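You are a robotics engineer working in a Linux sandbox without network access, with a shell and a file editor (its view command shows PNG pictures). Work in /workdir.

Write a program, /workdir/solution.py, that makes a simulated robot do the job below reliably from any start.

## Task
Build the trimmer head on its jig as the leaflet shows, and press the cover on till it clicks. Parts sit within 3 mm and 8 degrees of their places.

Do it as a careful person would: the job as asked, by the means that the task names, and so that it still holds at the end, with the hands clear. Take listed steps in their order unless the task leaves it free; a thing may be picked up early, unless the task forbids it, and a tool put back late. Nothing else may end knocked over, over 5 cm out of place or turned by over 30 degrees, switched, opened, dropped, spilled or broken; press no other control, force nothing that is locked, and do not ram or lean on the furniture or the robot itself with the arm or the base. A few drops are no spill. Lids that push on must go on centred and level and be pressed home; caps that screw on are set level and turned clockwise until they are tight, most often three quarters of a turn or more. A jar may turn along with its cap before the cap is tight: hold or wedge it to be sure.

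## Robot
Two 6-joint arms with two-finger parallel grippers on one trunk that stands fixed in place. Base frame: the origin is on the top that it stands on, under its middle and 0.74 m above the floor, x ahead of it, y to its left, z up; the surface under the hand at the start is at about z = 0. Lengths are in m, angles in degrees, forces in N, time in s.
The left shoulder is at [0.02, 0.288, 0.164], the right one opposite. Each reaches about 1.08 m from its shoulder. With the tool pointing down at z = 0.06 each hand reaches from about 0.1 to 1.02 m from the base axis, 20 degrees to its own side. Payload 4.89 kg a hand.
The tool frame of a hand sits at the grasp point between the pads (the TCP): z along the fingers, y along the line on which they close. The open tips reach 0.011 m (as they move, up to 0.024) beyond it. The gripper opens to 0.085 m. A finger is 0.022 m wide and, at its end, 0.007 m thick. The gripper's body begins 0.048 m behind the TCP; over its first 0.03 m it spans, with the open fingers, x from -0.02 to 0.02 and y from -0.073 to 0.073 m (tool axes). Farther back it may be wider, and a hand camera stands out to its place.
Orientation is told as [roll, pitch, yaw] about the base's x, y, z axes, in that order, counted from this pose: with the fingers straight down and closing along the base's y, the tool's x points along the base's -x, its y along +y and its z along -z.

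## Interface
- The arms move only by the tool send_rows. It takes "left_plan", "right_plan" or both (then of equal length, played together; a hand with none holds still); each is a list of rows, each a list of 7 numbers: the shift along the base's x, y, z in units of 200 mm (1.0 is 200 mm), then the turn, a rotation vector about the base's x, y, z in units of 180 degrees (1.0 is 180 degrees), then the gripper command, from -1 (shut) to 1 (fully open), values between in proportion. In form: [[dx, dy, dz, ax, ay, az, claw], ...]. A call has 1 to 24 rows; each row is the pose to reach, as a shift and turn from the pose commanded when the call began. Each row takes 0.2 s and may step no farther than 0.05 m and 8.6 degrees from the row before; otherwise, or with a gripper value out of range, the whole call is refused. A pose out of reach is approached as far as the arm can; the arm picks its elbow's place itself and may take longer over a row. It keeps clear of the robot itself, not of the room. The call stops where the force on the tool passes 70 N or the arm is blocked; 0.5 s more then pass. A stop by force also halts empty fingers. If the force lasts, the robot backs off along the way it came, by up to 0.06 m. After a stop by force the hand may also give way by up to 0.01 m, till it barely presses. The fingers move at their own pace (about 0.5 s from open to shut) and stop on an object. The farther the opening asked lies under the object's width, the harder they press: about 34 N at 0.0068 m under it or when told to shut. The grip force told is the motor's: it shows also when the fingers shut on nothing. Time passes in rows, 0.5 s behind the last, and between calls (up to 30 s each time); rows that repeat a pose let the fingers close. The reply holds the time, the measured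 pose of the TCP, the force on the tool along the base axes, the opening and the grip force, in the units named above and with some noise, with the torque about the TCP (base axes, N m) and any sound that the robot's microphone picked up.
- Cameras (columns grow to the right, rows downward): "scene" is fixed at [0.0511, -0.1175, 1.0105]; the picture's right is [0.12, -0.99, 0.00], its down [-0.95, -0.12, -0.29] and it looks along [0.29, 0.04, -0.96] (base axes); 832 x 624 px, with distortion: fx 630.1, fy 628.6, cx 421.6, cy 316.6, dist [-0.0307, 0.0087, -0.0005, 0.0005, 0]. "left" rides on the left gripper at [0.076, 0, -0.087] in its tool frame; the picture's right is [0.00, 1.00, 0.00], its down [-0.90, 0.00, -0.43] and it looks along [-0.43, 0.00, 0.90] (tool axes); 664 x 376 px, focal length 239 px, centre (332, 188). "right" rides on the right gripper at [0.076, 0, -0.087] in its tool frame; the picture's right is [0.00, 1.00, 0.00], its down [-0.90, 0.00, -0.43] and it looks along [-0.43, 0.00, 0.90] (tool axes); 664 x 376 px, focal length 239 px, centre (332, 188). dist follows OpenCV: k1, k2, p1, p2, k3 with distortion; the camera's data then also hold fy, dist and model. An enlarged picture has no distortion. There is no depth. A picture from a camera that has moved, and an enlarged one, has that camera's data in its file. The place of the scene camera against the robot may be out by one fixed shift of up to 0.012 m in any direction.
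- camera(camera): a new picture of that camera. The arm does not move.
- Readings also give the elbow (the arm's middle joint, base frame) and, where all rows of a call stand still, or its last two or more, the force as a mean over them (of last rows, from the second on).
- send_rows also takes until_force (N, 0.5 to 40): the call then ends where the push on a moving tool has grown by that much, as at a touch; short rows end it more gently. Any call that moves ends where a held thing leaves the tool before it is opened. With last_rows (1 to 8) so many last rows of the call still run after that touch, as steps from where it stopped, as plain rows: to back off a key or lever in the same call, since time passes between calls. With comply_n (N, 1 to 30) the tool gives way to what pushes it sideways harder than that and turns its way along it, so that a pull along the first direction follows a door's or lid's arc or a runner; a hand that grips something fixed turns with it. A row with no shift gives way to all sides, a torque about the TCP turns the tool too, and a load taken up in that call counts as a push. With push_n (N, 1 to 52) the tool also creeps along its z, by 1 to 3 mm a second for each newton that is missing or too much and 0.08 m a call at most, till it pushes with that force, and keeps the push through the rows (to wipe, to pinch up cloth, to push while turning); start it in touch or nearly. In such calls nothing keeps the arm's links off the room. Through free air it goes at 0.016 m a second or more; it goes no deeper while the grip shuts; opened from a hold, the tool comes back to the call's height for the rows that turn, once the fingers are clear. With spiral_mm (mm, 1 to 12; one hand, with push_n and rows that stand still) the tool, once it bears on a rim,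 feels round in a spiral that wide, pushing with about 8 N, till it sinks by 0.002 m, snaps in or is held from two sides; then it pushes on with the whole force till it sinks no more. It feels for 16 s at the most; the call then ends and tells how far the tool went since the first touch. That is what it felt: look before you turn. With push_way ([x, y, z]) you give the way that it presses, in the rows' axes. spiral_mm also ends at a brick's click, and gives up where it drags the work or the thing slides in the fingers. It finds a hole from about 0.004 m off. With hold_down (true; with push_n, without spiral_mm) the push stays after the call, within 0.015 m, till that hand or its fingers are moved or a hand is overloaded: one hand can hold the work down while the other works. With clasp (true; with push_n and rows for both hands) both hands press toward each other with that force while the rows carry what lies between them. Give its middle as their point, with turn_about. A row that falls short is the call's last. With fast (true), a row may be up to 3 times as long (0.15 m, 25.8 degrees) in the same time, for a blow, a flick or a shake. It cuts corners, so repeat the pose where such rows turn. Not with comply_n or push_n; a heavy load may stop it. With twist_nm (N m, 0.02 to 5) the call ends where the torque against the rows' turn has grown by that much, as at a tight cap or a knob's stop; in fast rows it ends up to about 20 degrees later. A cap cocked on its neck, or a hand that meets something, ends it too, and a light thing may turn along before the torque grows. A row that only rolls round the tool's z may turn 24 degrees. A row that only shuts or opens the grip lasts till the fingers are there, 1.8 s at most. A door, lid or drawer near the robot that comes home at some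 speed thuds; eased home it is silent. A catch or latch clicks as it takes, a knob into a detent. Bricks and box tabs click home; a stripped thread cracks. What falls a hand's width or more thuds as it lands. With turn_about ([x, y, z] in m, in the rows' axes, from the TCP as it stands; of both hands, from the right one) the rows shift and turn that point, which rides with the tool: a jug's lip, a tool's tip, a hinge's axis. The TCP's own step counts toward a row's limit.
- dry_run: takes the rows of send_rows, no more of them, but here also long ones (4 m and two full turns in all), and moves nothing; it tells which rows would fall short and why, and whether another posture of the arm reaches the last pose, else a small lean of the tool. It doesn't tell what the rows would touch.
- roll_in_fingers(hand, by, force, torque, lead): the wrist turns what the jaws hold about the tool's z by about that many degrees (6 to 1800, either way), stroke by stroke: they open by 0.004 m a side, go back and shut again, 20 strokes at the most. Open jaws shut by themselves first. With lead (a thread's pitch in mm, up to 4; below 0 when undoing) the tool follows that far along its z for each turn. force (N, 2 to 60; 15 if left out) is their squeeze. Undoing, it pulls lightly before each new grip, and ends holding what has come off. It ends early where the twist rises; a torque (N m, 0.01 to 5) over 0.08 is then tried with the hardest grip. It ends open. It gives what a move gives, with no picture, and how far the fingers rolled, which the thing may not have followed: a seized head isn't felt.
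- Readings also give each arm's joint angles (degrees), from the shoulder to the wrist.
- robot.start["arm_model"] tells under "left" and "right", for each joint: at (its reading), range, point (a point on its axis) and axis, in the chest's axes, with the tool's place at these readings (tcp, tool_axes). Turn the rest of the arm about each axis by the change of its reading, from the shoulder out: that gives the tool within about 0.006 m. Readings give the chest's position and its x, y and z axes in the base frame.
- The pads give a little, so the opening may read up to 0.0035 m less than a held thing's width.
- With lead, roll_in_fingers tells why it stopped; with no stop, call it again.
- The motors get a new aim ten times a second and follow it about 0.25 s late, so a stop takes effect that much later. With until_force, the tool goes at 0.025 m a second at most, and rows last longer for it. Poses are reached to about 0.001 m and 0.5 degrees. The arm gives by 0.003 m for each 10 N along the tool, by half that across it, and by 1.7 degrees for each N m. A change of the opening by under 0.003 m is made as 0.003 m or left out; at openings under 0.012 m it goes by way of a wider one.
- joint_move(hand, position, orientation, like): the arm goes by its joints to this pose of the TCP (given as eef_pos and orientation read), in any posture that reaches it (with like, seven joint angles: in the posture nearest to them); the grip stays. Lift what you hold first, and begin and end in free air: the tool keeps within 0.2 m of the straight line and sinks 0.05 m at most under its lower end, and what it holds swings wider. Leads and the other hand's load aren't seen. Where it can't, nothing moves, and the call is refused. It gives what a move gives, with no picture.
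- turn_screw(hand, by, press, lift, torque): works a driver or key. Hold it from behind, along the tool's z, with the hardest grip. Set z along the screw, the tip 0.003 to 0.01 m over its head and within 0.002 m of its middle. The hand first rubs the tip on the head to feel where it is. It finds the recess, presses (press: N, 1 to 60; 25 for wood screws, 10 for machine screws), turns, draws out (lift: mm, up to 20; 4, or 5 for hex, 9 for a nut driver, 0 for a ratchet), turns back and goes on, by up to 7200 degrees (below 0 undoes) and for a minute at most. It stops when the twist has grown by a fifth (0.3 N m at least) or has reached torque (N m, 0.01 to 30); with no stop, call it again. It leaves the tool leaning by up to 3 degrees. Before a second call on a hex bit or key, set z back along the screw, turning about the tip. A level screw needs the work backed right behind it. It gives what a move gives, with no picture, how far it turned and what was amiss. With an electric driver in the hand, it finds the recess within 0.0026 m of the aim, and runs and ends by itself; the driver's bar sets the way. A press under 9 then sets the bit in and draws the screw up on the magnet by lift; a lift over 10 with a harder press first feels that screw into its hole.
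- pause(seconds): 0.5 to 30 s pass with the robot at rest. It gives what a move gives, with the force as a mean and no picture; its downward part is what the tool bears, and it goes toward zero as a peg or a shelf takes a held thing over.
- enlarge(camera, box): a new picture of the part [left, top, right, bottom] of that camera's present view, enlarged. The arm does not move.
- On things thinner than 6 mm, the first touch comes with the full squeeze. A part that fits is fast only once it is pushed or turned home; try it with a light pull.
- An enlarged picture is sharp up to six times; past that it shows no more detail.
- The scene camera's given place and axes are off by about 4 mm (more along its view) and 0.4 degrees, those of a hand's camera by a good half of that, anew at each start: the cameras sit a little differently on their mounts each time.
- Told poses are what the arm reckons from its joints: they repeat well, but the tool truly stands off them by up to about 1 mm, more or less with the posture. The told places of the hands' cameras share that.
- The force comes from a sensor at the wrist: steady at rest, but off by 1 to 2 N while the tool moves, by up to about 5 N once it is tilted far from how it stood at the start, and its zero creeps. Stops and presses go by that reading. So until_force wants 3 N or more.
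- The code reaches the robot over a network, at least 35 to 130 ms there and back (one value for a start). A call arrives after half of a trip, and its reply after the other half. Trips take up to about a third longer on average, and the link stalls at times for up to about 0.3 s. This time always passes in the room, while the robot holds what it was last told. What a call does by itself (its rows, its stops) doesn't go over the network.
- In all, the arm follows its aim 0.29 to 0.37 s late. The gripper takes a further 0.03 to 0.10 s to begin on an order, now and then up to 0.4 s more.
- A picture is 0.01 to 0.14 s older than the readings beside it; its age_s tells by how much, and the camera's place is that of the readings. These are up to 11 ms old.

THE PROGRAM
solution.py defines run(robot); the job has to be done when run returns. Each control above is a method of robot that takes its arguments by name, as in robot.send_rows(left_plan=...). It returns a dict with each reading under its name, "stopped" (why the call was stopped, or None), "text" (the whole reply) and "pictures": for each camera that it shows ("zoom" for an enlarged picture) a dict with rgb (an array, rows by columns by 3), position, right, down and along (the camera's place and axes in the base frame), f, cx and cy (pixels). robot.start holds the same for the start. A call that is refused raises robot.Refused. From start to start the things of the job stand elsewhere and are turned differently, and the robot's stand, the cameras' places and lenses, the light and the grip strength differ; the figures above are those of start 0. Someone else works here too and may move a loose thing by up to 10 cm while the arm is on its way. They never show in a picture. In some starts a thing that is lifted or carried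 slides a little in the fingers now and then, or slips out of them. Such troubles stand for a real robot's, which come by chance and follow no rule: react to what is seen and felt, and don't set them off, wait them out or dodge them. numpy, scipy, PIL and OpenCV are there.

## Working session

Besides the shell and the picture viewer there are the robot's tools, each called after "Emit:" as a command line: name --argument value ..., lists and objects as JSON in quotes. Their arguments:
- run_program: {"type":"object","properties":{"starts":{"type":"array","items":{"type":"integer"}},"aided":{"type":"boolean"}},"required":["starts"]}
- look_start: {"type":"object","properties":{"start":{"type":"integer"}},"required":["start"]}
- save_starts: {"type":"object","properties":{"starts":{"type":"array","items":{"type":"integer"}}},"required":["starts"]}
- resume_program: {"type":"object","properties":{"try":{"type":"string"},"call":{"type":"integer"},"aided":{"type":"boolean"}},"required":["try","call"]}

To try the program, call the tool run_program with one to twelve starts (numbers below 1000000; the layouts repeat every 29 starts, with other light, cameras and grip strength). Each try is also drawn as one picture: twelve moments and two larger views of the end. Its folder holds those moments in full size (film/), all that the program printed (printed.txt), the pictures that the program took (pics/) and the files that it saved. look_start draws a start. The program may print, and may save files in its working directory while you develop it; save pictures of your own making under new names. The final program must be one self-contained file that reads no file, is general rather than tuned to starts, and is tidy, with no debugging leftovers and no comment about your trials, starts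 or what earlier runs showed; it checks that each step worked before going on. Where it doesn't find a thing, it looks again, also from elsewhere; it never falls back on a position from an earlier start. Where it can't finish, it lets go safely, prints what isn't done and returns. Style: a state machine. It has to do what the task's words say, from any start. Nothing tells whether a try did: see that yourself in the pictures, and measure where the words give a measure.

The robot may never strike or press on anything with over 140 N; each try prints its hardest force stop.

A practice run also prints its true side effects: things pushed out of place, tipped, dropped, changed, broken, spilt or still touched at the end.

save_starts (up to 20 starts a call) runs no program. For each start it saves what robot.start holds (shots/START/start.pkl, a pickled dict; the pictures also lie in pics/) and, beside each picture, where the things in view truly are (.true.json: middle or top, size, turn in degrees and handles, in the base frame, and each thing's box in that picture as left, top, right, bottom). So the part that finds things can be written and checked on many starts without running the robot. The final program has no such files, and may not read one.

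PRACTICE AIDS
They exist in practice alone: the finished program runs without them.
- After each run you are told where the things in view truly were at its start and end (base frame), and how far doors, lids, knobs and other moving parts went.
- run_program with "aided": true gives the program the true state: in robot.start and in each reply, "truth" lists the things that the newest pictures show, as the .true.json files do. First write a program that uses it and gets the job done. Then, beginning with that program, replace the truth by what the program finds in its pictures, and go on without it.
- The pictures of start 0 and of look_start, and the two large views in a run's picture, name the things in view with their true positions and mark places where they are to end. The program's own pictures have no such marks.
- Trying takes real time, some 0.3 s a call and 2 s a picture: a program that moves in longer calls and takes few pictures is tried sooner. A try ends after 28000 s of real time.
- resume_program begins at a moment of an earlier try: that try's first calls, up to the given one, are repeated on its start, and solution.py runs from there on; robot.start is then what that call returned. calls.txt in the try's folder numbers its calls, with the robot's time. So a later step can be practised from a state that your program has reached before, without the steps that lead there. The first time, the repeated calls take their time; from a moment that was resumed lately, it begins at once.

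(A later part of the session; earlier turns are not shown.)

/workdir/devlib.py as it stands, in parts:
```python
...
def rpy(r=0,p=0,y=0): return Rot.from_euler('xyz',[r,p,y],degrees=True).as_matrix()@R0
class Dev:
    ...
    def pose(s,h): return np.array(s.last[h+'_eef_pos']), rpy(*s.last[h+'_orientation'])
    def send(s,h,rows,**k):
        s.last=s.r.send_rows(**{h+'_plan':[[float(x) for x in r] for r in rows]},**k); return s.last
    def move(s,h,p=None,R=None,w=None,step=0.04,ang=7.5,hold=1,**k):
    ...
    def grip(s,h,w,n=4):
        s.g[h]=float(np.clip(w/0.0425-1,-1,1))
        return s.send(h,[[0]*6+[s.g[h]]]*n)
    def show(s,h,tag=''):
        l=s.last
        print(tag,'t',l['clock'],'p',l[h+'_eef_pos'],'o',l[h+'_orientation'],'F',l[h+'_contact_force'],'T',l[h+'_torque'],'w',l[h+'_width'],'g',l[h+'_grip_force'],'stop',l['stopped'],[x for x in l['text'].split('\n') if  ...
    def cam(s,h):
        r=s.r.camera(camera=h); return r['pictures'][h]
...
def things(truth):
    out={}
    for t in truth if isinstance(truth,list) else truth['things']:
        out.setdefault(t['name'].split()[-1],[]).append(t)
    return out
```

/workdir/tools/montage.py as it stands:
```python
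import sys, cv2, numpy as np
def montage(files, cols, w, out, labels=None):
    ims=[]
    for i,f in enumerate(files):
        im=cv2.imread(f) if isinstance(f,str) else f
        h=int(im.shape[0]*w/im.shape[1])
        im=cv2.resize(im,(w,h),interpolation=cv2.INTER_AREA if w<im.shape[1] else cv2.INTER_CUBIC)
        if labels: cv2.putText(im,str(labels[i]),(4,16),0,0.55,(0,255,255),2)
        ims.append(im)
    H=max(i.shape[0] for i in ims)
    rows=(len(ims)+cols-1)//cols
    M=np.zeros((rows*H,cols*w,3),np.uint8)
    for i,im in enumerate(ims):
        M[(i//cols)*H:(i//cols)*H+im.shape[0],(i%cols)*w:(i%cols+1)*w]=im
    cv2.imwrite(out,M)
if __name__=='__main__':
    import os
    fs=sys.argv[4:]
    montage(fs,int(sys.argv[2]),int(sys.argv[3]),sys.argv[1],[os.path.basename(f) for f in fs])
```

View /workdir/scratch/m2.png

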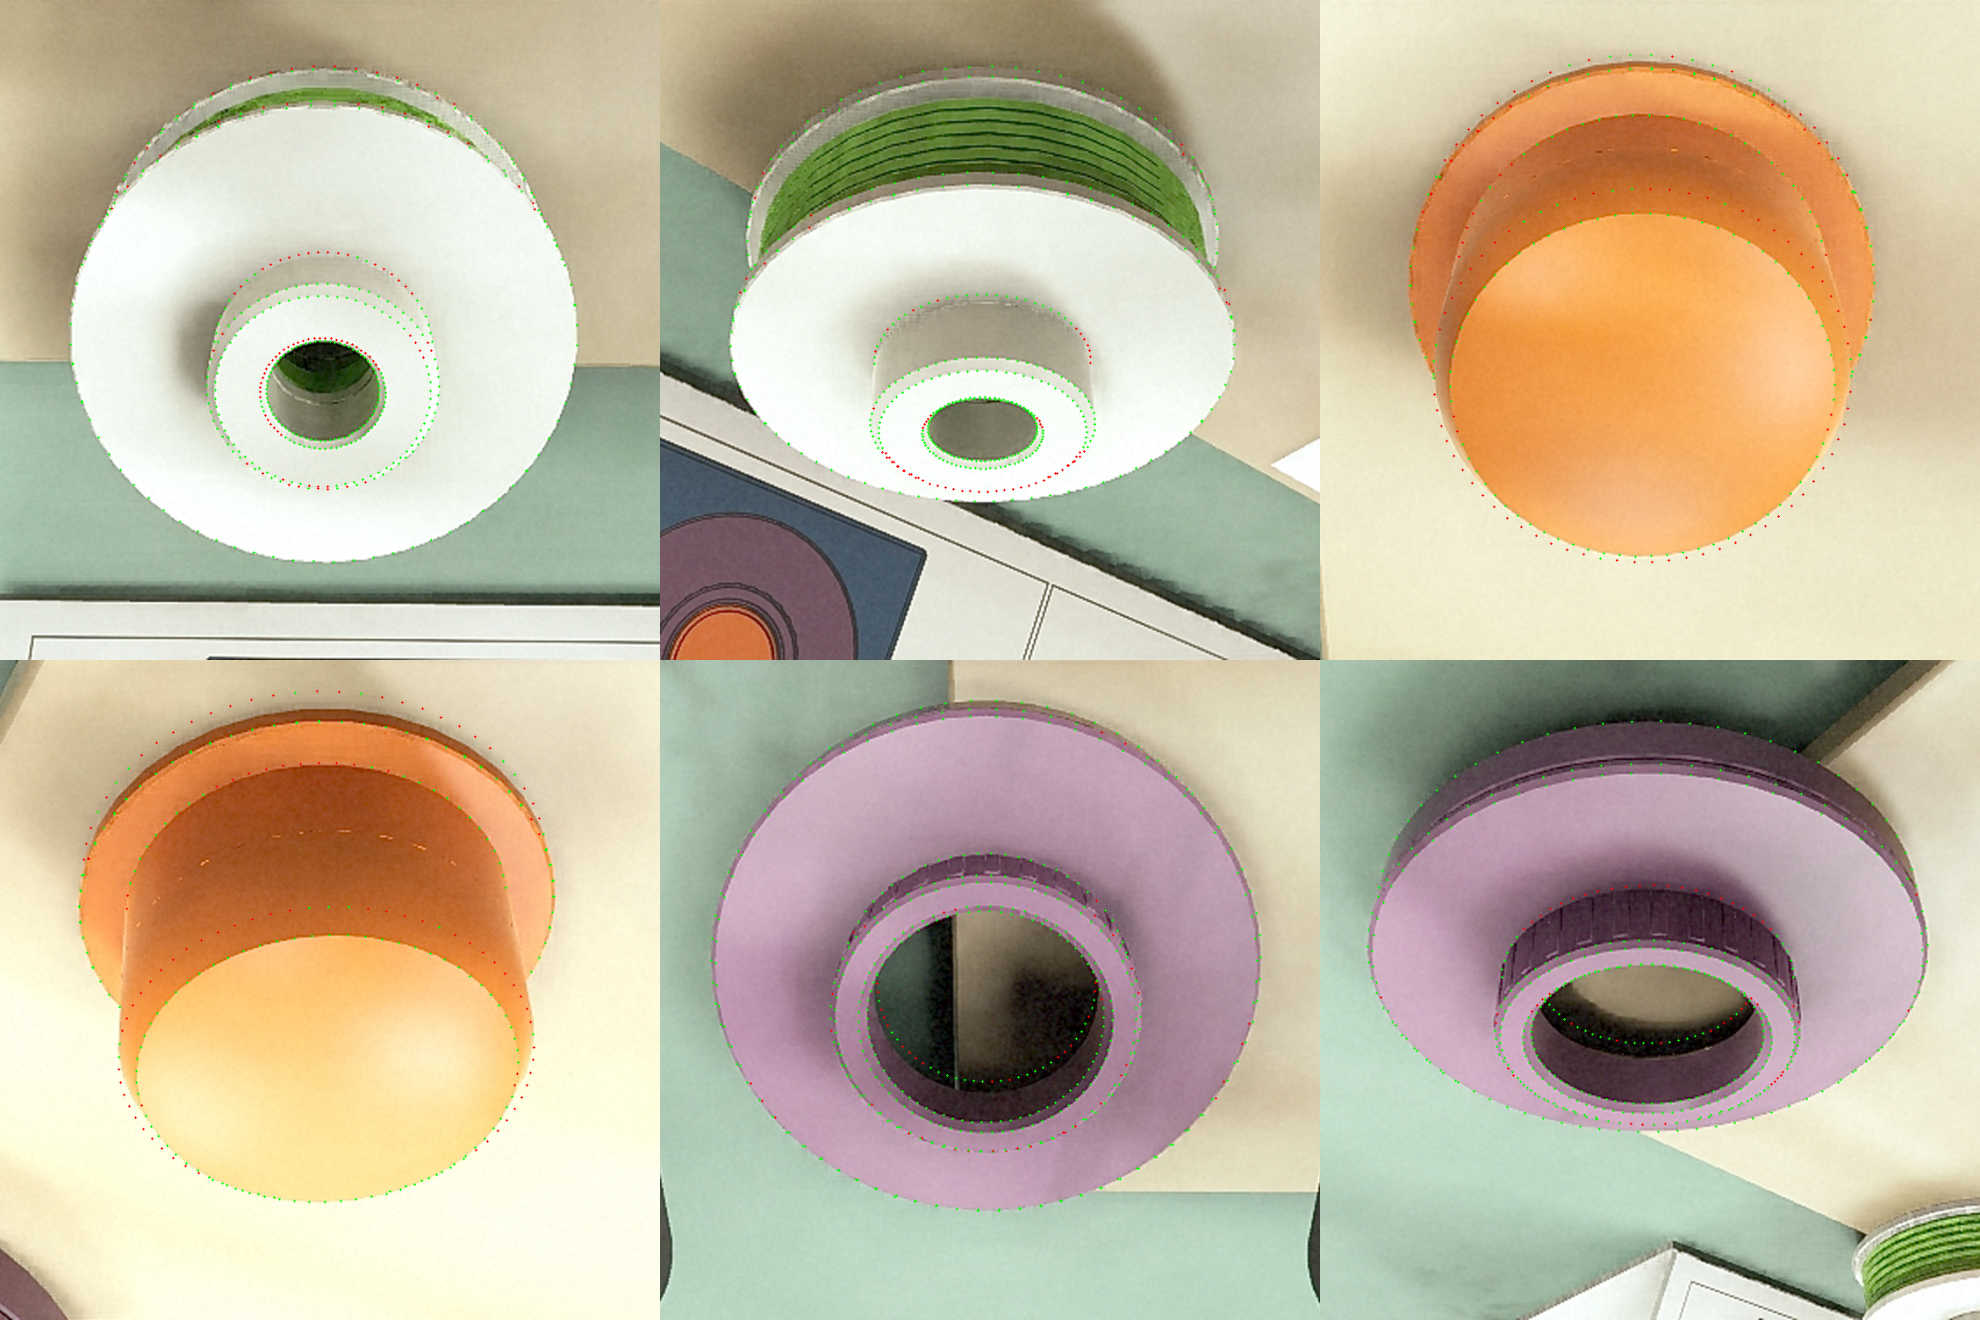

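View /workdir/scratch/m3.png

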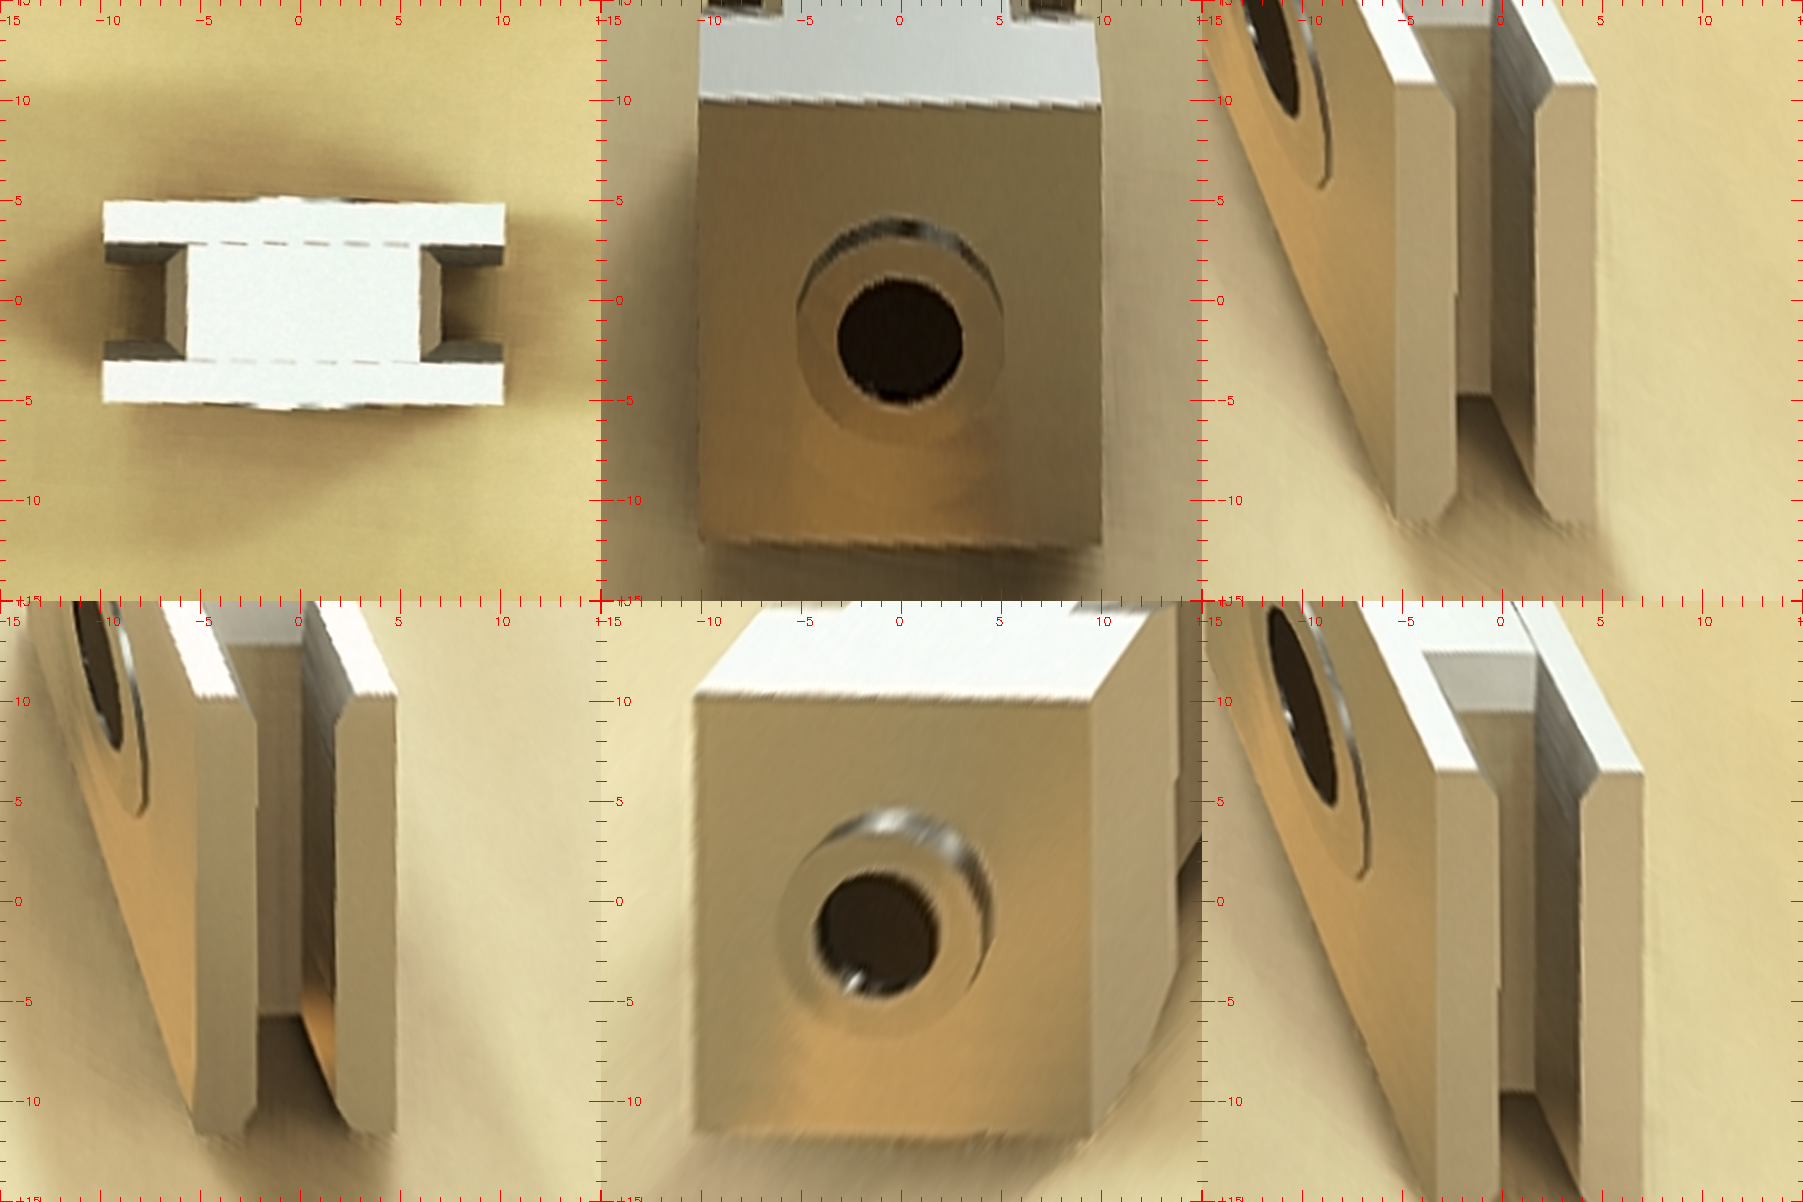

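```bash
cd /workdir
cat > solution.py <<'E'
import sys; sys.path.insert(0,'/workdir')
from devlib import *
def tip(w): return 0.011+np.sqrt(.0575**2-(w/2-.0055)**2)-.044
def run(robot):
    D=Dev(robot)
    T=things(robot.start['truth'])
    off={'left':np.array([-.0009,.0006,-.0004]),'right':np.array([.0004,-.0003,-.0004])}
    def go(h,p,yaw,**k):
        D.move(h,np.array(p)+off[h],rpy(0,0,yaw),hold=2,**k)
    def job(h,name,P,yaw,w,wo,tipz,Q,yaw2,clear,force=8):
        z=tipz+tip(w)
        go(h,[P[0],P[1],z+0.11],yaw,w=wo); go(h,[P[0],P[1],z+0.03],yaw); go(h,[P[0],P[1],z+P[2]],yaw); D.show(h,name+' at')
        D.grip(h,0,4); D.show(h,'gripped')
        D.r.enlarge(camera=h,box=[222,170,442,320])
        go(h,[P[0],P[1],0.09+z+0.02],yaw)
        go(h,[Q[0],Q[1],0.09+z+0.02],yaw2); go(h,[Q[0],Q[1],clear+z],yaw2); go(h,[Q[0],Q[1],clear+z],yaw2); D.show(h,'hover')
        D.cam(h); D.r.enlarge(camera=h,box=[222,170,442,320])
        D.move(h,np.array([Q[0],Q[1],Q[2]+z-0.004])+off[h],step=0.004,until_force=force); D.show(h,'down')
        print('   part bottom at',D.last[h+'_eef_pos'][2]-z-off[h][2])
        D.last=robot.pause(seconds=0.5); D.show(h,'rest')
        return z
    def leave(h,wo):
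        D.grip(h,wo,4); p,R=D.pose(h); D.move(h,[p[0],p[1],0.16],hold=2)
        r=D.r.enlarge(camera=h,box=[222,100,442,270]); print([t for t in r.get('truth',[]) if t['centre'][0]>.32 and t['centre'][0]<.43 and abs(t['centre'][1])<.06])
    D.move('left',[0.4,0.15,0.32]); D.move('right',[0.4,-0.3,0.3])
    J=[0.375,0]
    c=T['housing'][0]['centre']
    job('left','housing',[c[0],c[1],0.01],-44,0.014,0.035,0.015,[*J,0.038],0,0.055); leave('left',0.03)
    c=T['eyelet'][0]['centre']
    job('left','eyelet',[c[0],c[1],0.01],86,0.010,0.03,0.006,[J[0],-0.0435,0.0515],0,0.08); leave('left',0.02)
    c=T['eyelet'][1]['centre']
    job('left','eyelet',[c[0],c[1],0.0],-65,0.010,0.03,0.006,[J[0],0.0435,0.0515],0,0.08); leave('left',0.02)
    D.move('left',[0.375,0.25,0.16],rpy(0,-20,-90),w=0.085)
    c=T['spring'][0]['centre']
    job('right','spring',[c[0],c[1],0.0],0,0.021,0.04,0.008,[*J,0.042],0,0.085); D.r.enlarge(camera='left',box=[222,60,442,260]); leave('right',0.03)
    c=T['spool'][0]['centre']
    job('right','spool',[c[0],c[1],0.01],0,0.032,0.05,0.025,[*J,0.046],0,0.085);D.r.enlarge(camera='left',box=[222,60,442,260]); leave('right',0.045)
    c=T['knob'][0]['centre']
    job('right','knob',[c[0],c[1],0.01],0,0.042,0.06,0.008,[*J,0.068],0,0.095);D.r.enlarge(camera='left',box=[222,60,442,260]); leave('right',0.06)
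    c=T['cover'][0]['centre']
    job('right','cover',[c[0],c[1],0.01],0,0.057,0.08,0.0135,[*J,0.064],0,0.11);D.r.enlarge(camera='left',box=[222,60,442,260])
    for i in range(16):
        p,R=D.pose('right')
        D.send('right',[[0,0,-0.0012/0.2,0,0,0,-1]]*3); D.show('right','press')
        if abs(D.last['right_contact_force'][2])>50: break
    D.r.enlarge(camera='left',box=[222,60,442,260])
    leave('right',0.08)
    D.r.enlarge(camera='left',box=[222,60,442,260])
E
```

```text
(no output)
```

Emit:
run_program --starts '[0]' --aided true

```text
start 0: the program ran to its end; ended at 186 s after 137 calls; force stops 0; side effects: none; picture: runs/005_start0/film.png
truly, at the start (base frame, m): head housing middle [0.445, 0.158, 0.03], turned -134.0 degrees; line eyelet middle [0.325, 0.238, 0.021], turned -4.0 degrees; line eyelet middle [0.219, 0.075, 0.011], turned -155.0 degrees; feed spring middle [0.24, -0.066, 0.01], turned 6.0 degrees; wound spool middle [0.481, -0.147, 0.028], turned 61.0 degrees; bump knob middle [0.318, -0.285, 0.025], turned -78.0 degrees; head cover middle [0.437, -0.318, 0.023], turned 165.0 degrees; head leaflet middle [0.645, 0.0, 0.133], turned -90.0 degrees; head jig middle [0.375, 0.0, 0.029], turned -90.0 degrees; head kit board middle [0.375, 0.0, 0.009], turned -90.0 degrees
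truly, at the end (base frame, m): head housing middle [0.376, 0.0, 0.058], turned -90.0 degrees; line eyelet middle [0.375, -0.043, 0.063], turned -90.0 degrees; line eyelet middle [0.376, 0.044, 0.063], turned -90.0 degrees; wound spool middle [0.376, 0.0, 0.067], turned 61.0 degrees; bump knob middle [0.349, -0.239, 0.025], turned -78.0 degrees; head cover middle [0.376, 0.0, 0.078], turned 165.0 degrees; head jig middle [0.375, 0.0, 0.029], turned -90.0 degrees; head kit board middle [0.375, 0.0, 0.009], turned -90.0 degrees; head leaflet middle [0.645, 0.0, 0.133], turned -90.0 degrees; towel middle [0.338, 0.554, 0.022], its own corners [[0.307, 0.636, 0.003], [0.23, 0.559, 0.008], [0.449, 0.498, 0.003], [0.395, 0.624, 0.021]], 25% lying open
0.14, 0.11, 0.02] w 0.0568 g 33.9 stop None []
press t 169.8 p [0.376, 0.0004, 0.0992] o [-0.3, -0.4, 0.0] F [-4.6, -2.8, 20.0] T [-0.12, 0.08, 0.04] w 0.0568 g 33.5 stop None []
press t 171.1 p [0.3755, -0.0001, 0.098] o [-0.1, -0.4, 0.0] F [-4.0, -3.4, 20.3] T [-0.03, 0.09, 0.04] w 0.0568 g 34.2 stop None ['heard: snap']
press t 172.5 p [0.3756, -0.0001, 0.0979] o [-0.1, -0.4, 0.0] F [-4.5, -4.1, 23.1] T [-0.04, 0.08, 0.03] w 0.0568 g 33.8 stop None []
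press t 173.8 p [0.3757, 0.0001, 0.0975] o [-0.2, -0.5, 0.0] F [-4.6, -4.4, 23.5] T [-0.02, 0.03, 0.03] w 0.0568 g 33.0 stop None []
press t 175.1 p [0.3758, 0.0001, 0.0971] o [-0.1, -0.5, 0.0] F [-5.2, -4.9, 26.7] T [-0.02, 0.06, 0.04] w 0.0568 g 33.8 stop None []
press t 176.4 p [0.3759, 0.0002, 0.0971] o [-0.1, -0.5, 0.0] F [-6.3, -5.8, 29.8] T [0.0, 0.06, 0.02] w 0.0568 g 33.6 stop None []
press t 177.8 p [0.376, 0.0002, 0.0971] o [-0.1, -0.5, 0.0] F [-6.6, -6.4, 32.6] T [0.0, 0.11, 0.03] w 0.0568 g 33.5 stop None []
press t 179.1 p [0.376, 0.0002, 0.097] o [0.0, -0.5, 0.0] F [-7.2, -3.2, 34.7] T [-0.08, 0.14, 0.03] w 0.0568 g 34.0 stop None []
press t 180.4 p [0.376, 0.0002, 0.097] o [0.0, -0.6, 0.0] F [-5.0, -3.1, 36.4] T [-0.07, 0.11, 0.03] w 0.0568 g 33.4 stop None []
press t 181.8 p [0.3761, 0.0003, 0.097] o [0.0, -0.6, 0.0] F [-5.4, -3.4, 39.2] T [-0.11, 0.14, 0.03] w 0.0568 g 34.5 stop None []
[{'name': 'head housing', 'centre': [0.376, 0.0, 0.058], 'size': [0.09, 0.1, 0.04], 'yaw': -90.0, 'tilt': 0, 'foot_top_z': [0.038, 0.078]}, {'name': 'line eyelet', 'centre': [0.375, -0.043, 0.063], 'size': [0.01, 0.02, 0.022], 'yaw': -90.0, 'tilt': 0, 'foot_top_z': [0.052, 0.074]}, {'name': 'line eyelet', 'centre': [0.376, 0.044, 0.063], 'size': [0.01, 0.02, 0.022], 'yaw': -90.0, 'tilt': 0, 'foot_top_z': [0.052, 0.074]}, {'name': 'feed spring', 'centre': [0.376, 0.0, 0.052], 'size': [0.021, 0.021, 0.02], 'yaw': 9.0, 'tilt': 0, 'foot_top_z': [0.042, 0.062]}, {'name': 'wound spool', 'centre': [0.376, 0.0, 0.067], 'size': [0.074, 0.074, 0.036], 'yaw': 61.0, 'tilt': 0, 'foot_top_z': [0.049, 0.085]}, {'name': 'head cover', 'centre': [0.376, 0.0, 0.078], 'size': [0.108, 0.108, 0.026], 'yaw': 165.0, 'tilt': 0, 'foot_top_z': [0.065, 0.091]}, {'name': 'head jig', 'centre': [0.375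, 0.0, 0.029], 'size': [0.13, 0.13, 0.037], 'yaw': -90.0, 'tilt': 0, 'foot_top_z': [0.01, 0.047]}, {'name': 'head kit board', 'centre': [0.375, 0.0, 0.009], 'size': [0.65, 0.24, 0.017], 'yaw': -90.0, 'tilt': 0, 'foot_top_z': [0.0, 0.017]}]
```

```bash
cd /workdir; grep -v "^\[{" runs/005_start0/printed.txt | cut -c1-210 | head -60; ls runs/005_start0/pics | grep png | tr '\n' ' '
```

```text
housing at t 9.2 p [0.444, 0.1589, 0.049] o [0.0, 0.0, -44.4] F [0.0, -0.2, 0.6] T [0.02, 0.01, 0.0] w 0.0352 g 0.0 stop None []
gripped t 11.2 p [0.4441, 0.1587, 0.049] o [0.0, 0.0, -44.4] F [-0.1, 0.1, 0.5] T [0.0, -0.05, 0.01] w 0.0141 g 34.4 stop None []
hover t 18.2 p [0.374, 0.001, 0.0941] o [0.1, 0.1, 0.3] F [-0.2, -0.4, -0.4] T [0.06, -0.04, 0.01] w 0.0141 g 33.6 stop None []
stopped stopped in row 7 (left hand): the force on the tool changed by as much as was asked; the commanded pose now lies on the row's line, as far along as the tool got
down t 20.4 p [0.3743, 0.0004, 0.0771] o [0.1, 0.0, 0.3] F [0.2, -0.2, 0.4] T [0.0, 0.01, 0.0] w 0.0141 g 33.7 stop stopped in row 7 (left hand): the force on the tool changed by as much as was asked; the comma
   part bottom at 0.038019568547200344
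rest t 21.5 p [0.3743, 0.0004, 0.0771] o [0.1, 0.0, 0.3] F [-0.1, -0.6, 0.1] T [0.06, -0.05, 0.0] w 0.0141 g 33.9 stop None []
eyelet at t 31.5 p [0.3245, 0.2386, 0.0399] o [-0.2, -0.1, 86.0] F [-0.1, -0.4, 0.4] T [0.04, -0.01, 0.0] w 0.0296 g 0.1 stop None []
gripped t 33.2 p [0.3245, 0.2386, 0.0399] o [-0.2, -0.1, 86.0] F [-0.5, -0.3, 0.7] T [0.05, -0.05, 0.0] w 0.0101 g 33.6 stop None []
hover t 41.2 p [0.3746, -0.0436, 0.1103] o [0.0, 0.1, 0.2] F [0.2, -0.1, 0.1] T [0.0, 0.03, -0.01] w 0.0101 g 34.3 stop None []
stopped stopped in row 10 (left hand): the force on the tool changed by as much as was asked; the commanded pose now lies on the row's line, as far along as the tool got
down t 44.2 p [0.3743, -0.0429, 0.0816] o [0.0, 0.1, 0.2] F [0.2, -0.6, 0.9] T [-0.02, -0.04, 0.0] w 0.0101 g 33.3 stop stopped in row 10 (left hand): the force on the tool changed by as much as was asked; the 
   part bottom at 0.0515021739541398
rest t 45.3 p [0.3743, -0.0429, 0.0817] o [0.0, 0.1, 0.2] F [0.4, -0.6, 0.3] T [0.03, 0.0, 0.0] w 0.0101 g 33.3 stop None []
eyelet at t 54.9 p [0.2186, 0.0752, 0.0294] o [0.0, 0.3, -65.0] F [-0.2, -0.5, 0.2] T [0.07, -0.02, 0.02] w 0.03 g 0.0 stop None []
gripped t 56.6 p [0.2186, 0.0752, 0.0295] o [0.0, 0.3, -65.0] F [0.0, -0.3, 0.3] T [0.03, -0.01, 0.01] w 0.0101 g 33.4 stop None []
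hover t 64.0 p [0.3742, 0.0444, 0.1099] o [0.0, 0.2, -0.1] F [-0.2, -0.2, 0.2] T [0.02, -0.04, 0.0] w 0.0101 g 33.6 stop None []
stopped stopped in row 10 (left hand): the force on the tool changed by as much as was asked; the commanded pose now lies on the row's line, as far along as the tool got
down t 66.9 p [0.3742, 0.0443, 0.0812] o [0.1, -0.3, -0.1] F [0.4, 0.0, 0.9] T [-0.03, 0.04, 0.01] w 0.0101 g 34.4 stop stopped in row 10 (left hand): the force on the tool changed by as much as was asked; the 
   part bottom at 0.05110217395413979
rest t 68.0 p [0.3741, 0.0443, 0.0812] o [0.1, -0.3, -0.1] F [0.0, 0.0, 0.3] T [-0.02, 0.01, 0.01] w 0.0101 g 33.8 stop None []
spring at t 80.9 p [0.2401, -0.0666, 0.0322] o [0.0, 0.0, 0.0] F [-0.1, -0.1, 0.4] T [0.0, -0.03, 0.03] w 0.0401 g 0.2 stop None []
gripped t 82.6 p [0.2401, -0.0667, 0.0323] o [0.0, 0.0, 0.0] F [0.2, -0.2, 0.5] T [0.03, 0.01, 0.02] w 0.0207 g 33.6 stop None []
hover t 89.0 p [0.3749, 0.0002, 0.1173] o [0.0, 0.0, 0.0] F [0.1, -0.4, 0.8] T [0.06, 0.02, 0.02] w 0.0207 g 33.6 stop None []
stopped stopped in row 13 (right hand): the force on the tool changed by as much as was asked; the commanded pose now lies on the row's line, as far along as the tool got
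down t 92.5 p [0.3759, -0.0003, 0.0761] o [0.0, 0.0, 0.0] F [-0.2, -0.6, 0.9] T [0.11, -0.06, 0.03] w 0.0207 g 33.7 stop stopped in row 13 (right hand): the force on the tool changed by as much as was asked; th
   part bottom at 0.044217803813051994
rest t 93.6 p [0.3758, -0.0004, 0.0761] o [0.0, 0.0, 0.0] F [-0.3, -0.7, 0.5] T [0.11, -0.04, 0.02] w 0.0207 g 34.0 stop None []
spool at t 102.5 p [0.4813, -0.1473, 0.0587] o [0.0, 0.0, -0.1] F [0.3, -0.7, 0.7] T [0.1, 0.03, 0.01] w 0.0496 g 0.1 stop None []
gripped t 104.2 p [0.4815, -0.1473, 0.0589] o [0.0, 0.0, 0.0] F [0.5, 0.3, 2.0] T [0.01, 0.02, 0.03] w 0.0319 g 33.4 stop None []
hover t 110.9 p [0.3756, -0.0006, 0.1329] o [0.0, 0.0, 0.4] F [-0.3, -0.7, -0.7] T [0.09, -0.03, 0.02] w 0.0319 g 33.5 stop None []
stopped stopped in row 12 (right hand): the force on the tool changed by as much as was asked; the commanded pose now lies on the row's line, as far along as the tool got
down t 114.0 p [0.3755, -0.0004, 0.0977] o [0.0, -0.1, 0.5] F [-0.2, -0.5, 1.2] T [0.11, -0.05, 0.01] w 0.0319 g 33.9 stop stopped in row 12 (right hand): the force on the tool changed by as much as was asked; 
   part bottom at 0.04956682389958971
rest t 115.1 p [0.3755, -0.0004, 0.0977] o [0.0, 0.0, 0.5] F [-0.3, -0.3, 0.6] T [0.04, -0.03, 0.01] w 0.0319 g 33.6 stop None []
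knob at t 124.2 p [0.3182, -0.2851, 0.0405] o [-0.5, 0.2, 0.0] F [0.3, -0.5, 0.0] T [0.08, 0.06, 0.02] w 0.06 g 0.0 stop None []
gripped t 126.1 p [0.3182, -0.2851, 0.0404] o [-0.5, 0.2, 0.0] F [0.2, -0.4, 0.2] T [0.07, 0.03, 0.02] w 0.0 g 17.6 stop None []
hover t 133.3 p [0.375, -0.0011, 0.1262] o [0.1, -0.1, 0.0] F [-0.1, -0.5, 0.5] T [0.07, -0.03, 0.02] w 0.0 g 17.4 stop None []
stopped stopped in row 7 (right hand): the force on the tool changed by as much as was asked; the commanded pose now lies on the row's line, as far along as the tool got
down t 135.6 p [0.3753, 0.0003, 0.1088] o [0.1, 0.0, 0.0] F [-0.3, -0.6, 1.7] T [0.13, -0.1, 0.01] w 0.0 g 17.6 stop stopped in row 7 (right hand): the force on the tool changed by as much as was asked; the com
   part bottom at 0.07882852720037146
rest t 136.7 p [0.3752, 0.0002, 0.1088] o [0.1, -0.1, 0.0] F [-0.5, -0.7, 0.7] T [0.11, -0.08, 0.02] w 0.0 g 18.0 stop None []
cover at t 146.3 p [0.4372, -0.3176, 0.0432] o [-0.5, -0.1, 0.0] F [-0.1, -0.4, 0.7] T [0.08, -0.01, 0.03] w 0.0804 g 0.0 stop None []
gripped t 148.3 p [0.4372, -0.3177, 0.0434] o [-0.4, -0.1, 0.0] F [0.1, -0.5, 0.4] T [0.08, 0.07, 0.01] w 0.0568 g 33.3 stop None []
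hover t 155.7 p [0.3763, 0.0006, 0.143] o [0.1, -0.4, 0.0] F [-0.4, -0.8, -0.4] T [0.11, -0.05, 0.0] w 0.0568 g 33.6 stop None []
stopped stopped in row 14 (right hand): the force on the tool changed by as much as was asked; the commanded pose now lies on the row's line, as far along as the tool got
down t 159.3 p [0.3757, -0.0, 0.0997] o [-0.3, -0.3, 0.0] F [-0.2, 0.2, 1.3] T [-0.03, 0.03, 0.03] w 0.0568 g 33.3 stop stopped in row 14 (right hand): the force on the tool changed by as much as was asked; the
   part bottom at 0.06690037950800783
rest t 160.4 p [0.3757, -0.0, 0.0997] o [-0.3, -0.3, 0.0] F [-0.3, 0.0, 0.8] T [-0.03, 0.01, 0.02] w 0.0568 g 33.7 stop None []
press t 161.8 p [0.3757, -0.0, 0.0996] o [-0.3, -0.4, 0.0] F [-0.5, 0.0, 2.9] T [-0.05, 0.0, 0.02] w 0.0568 g 33.3 stop None []
press t 163.1 p [0.3758, 0.0002, 0.0996] o [-0.4, -0.3, 0.0] F [-1.2, -0.1, 5.3] T [-0.1, 0.02, 0.03] w 0.0568 g 33.5 stop None []
press t 164.4 p [0.3758, 0.0003, 0.0995] o [-0.4, -0.3, 0.0] F [-1.8, -0.3, 7.9] T [-0.17, 0.02, 0.02] w 0.0568 g 33.7 stop None []
press t 165.8 p [0.3758, 0.0004, 0.0995] o [-0.4, -0.4, 0.0] F [-2.6, -1.2, 10.0] T [-0.11, 0.03, 0.02] w 0.0568 g 33.7 stop None []
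press t 167.2 p [0.3759, 0.0005, 0.0993] o [-0.4, -0.4, 0.0] F [-3.4, -2.1, 15.2] T [-0.15, 0.07, 0.02] w 0.0568 g 33.4 stop None []
press t 168.5 p [0.376, 0.0002, 0.0993] o [-0.3, -0.4, 0.0] F [-3.8, -0.4, 17.3] T [-0.14, 0.11, 0.02] w 0.0568 g 33.9 stop None []
press t 169.8 p [0.376, 0.0004, 0.0992] o [-0.3, -0.4, 0.0] F [-4.6, -2.8, 20.0] T [-0.12, 0.08, 0.04] w 0.0568 g 33.5 stop None []
press t 171.1 p [0.3755, -0.0001, 0.098] o [-0.1, -0.4, 0.0] F [-4.0, -3.4, 20.3] T [-0.03, 0.09, 0.04] w 0.0568 g 34.2 stop None ['heard: snap']
press t 172.5 p [0.3756, -0.0001, 0.0979] o [-0.1, -0.4, 0.0] F [-4.5, -4.1, 23.1] T [-0.04, 0.08, 0.03] w 0.0568 g 33.8 stop None []
press t 173.8 p [0.3757, 0.0001, 0.0975] o [-0.2, -0.5, 0.0] F [-4.6, -4.4, 23.5] T [-0.02, 0.03, 0.03] w 0.0568 g 33.0 stop None []
press t 175.1 p [0.3758, 0.0001, 0.0971] o [-0.1, -0.5, 0.0] F [-5.2, -4.9, 26.7] T [-0.02, 0.06, 0.04] w 0.0568 g 33.8 stop None []
000_left.png 000_right.png 000_scene.png 009_zoom.png 015_left.png 016_zoom.png 022_zoom.png 028_zoom.png 035_left.png 036_zoom.png 042_zoom.png 048_zoom.png 054_left.png 055_zoom.png 061_zoom.png 069_zoom.png 075_right.png 076_zoom.png 080_zoom.png 083_zoom.png 089_zoom.png 095_right.png 096_zoom.png 100_zoom.png 103_zoom.png 109_zoom.png 115_right.png 116_zoom.png 120_zoom.png 123_zoom.png 129_zoom.png 135_right.png 136_zoom.png 139_zoom.png 159_zoom.png 162_zoom.png 163_zoom.png 
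```

View /workdir/runs/005_start0/film.png

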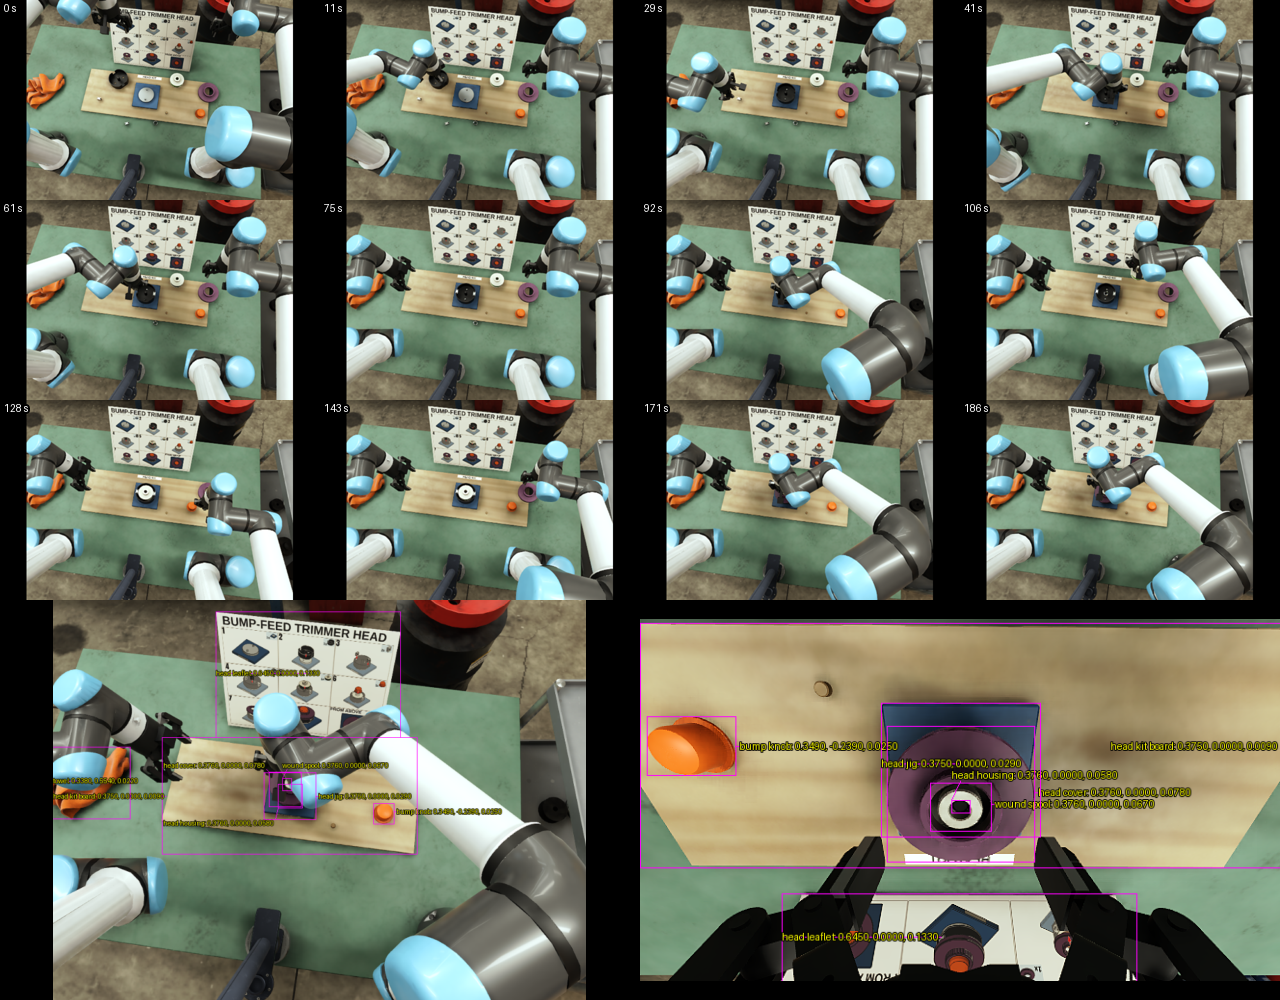

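```bash
cd /workdir
cd runs/005_start0/pics; python3 ../../../tools/montage.py /workdir/scratch/m2.png 3 664 015_left.png 016_zoom.png 022_zoom.png 028_zoom.png 036_zoom.png 055_zoom.png 069_zoom.png 076_zoom.png 080_zoom.png 095_right.png 096_zoom.png 100_zoom.png 135_right.png 136_zoom.png 159_zoom.png
```

```text
(no output)
```

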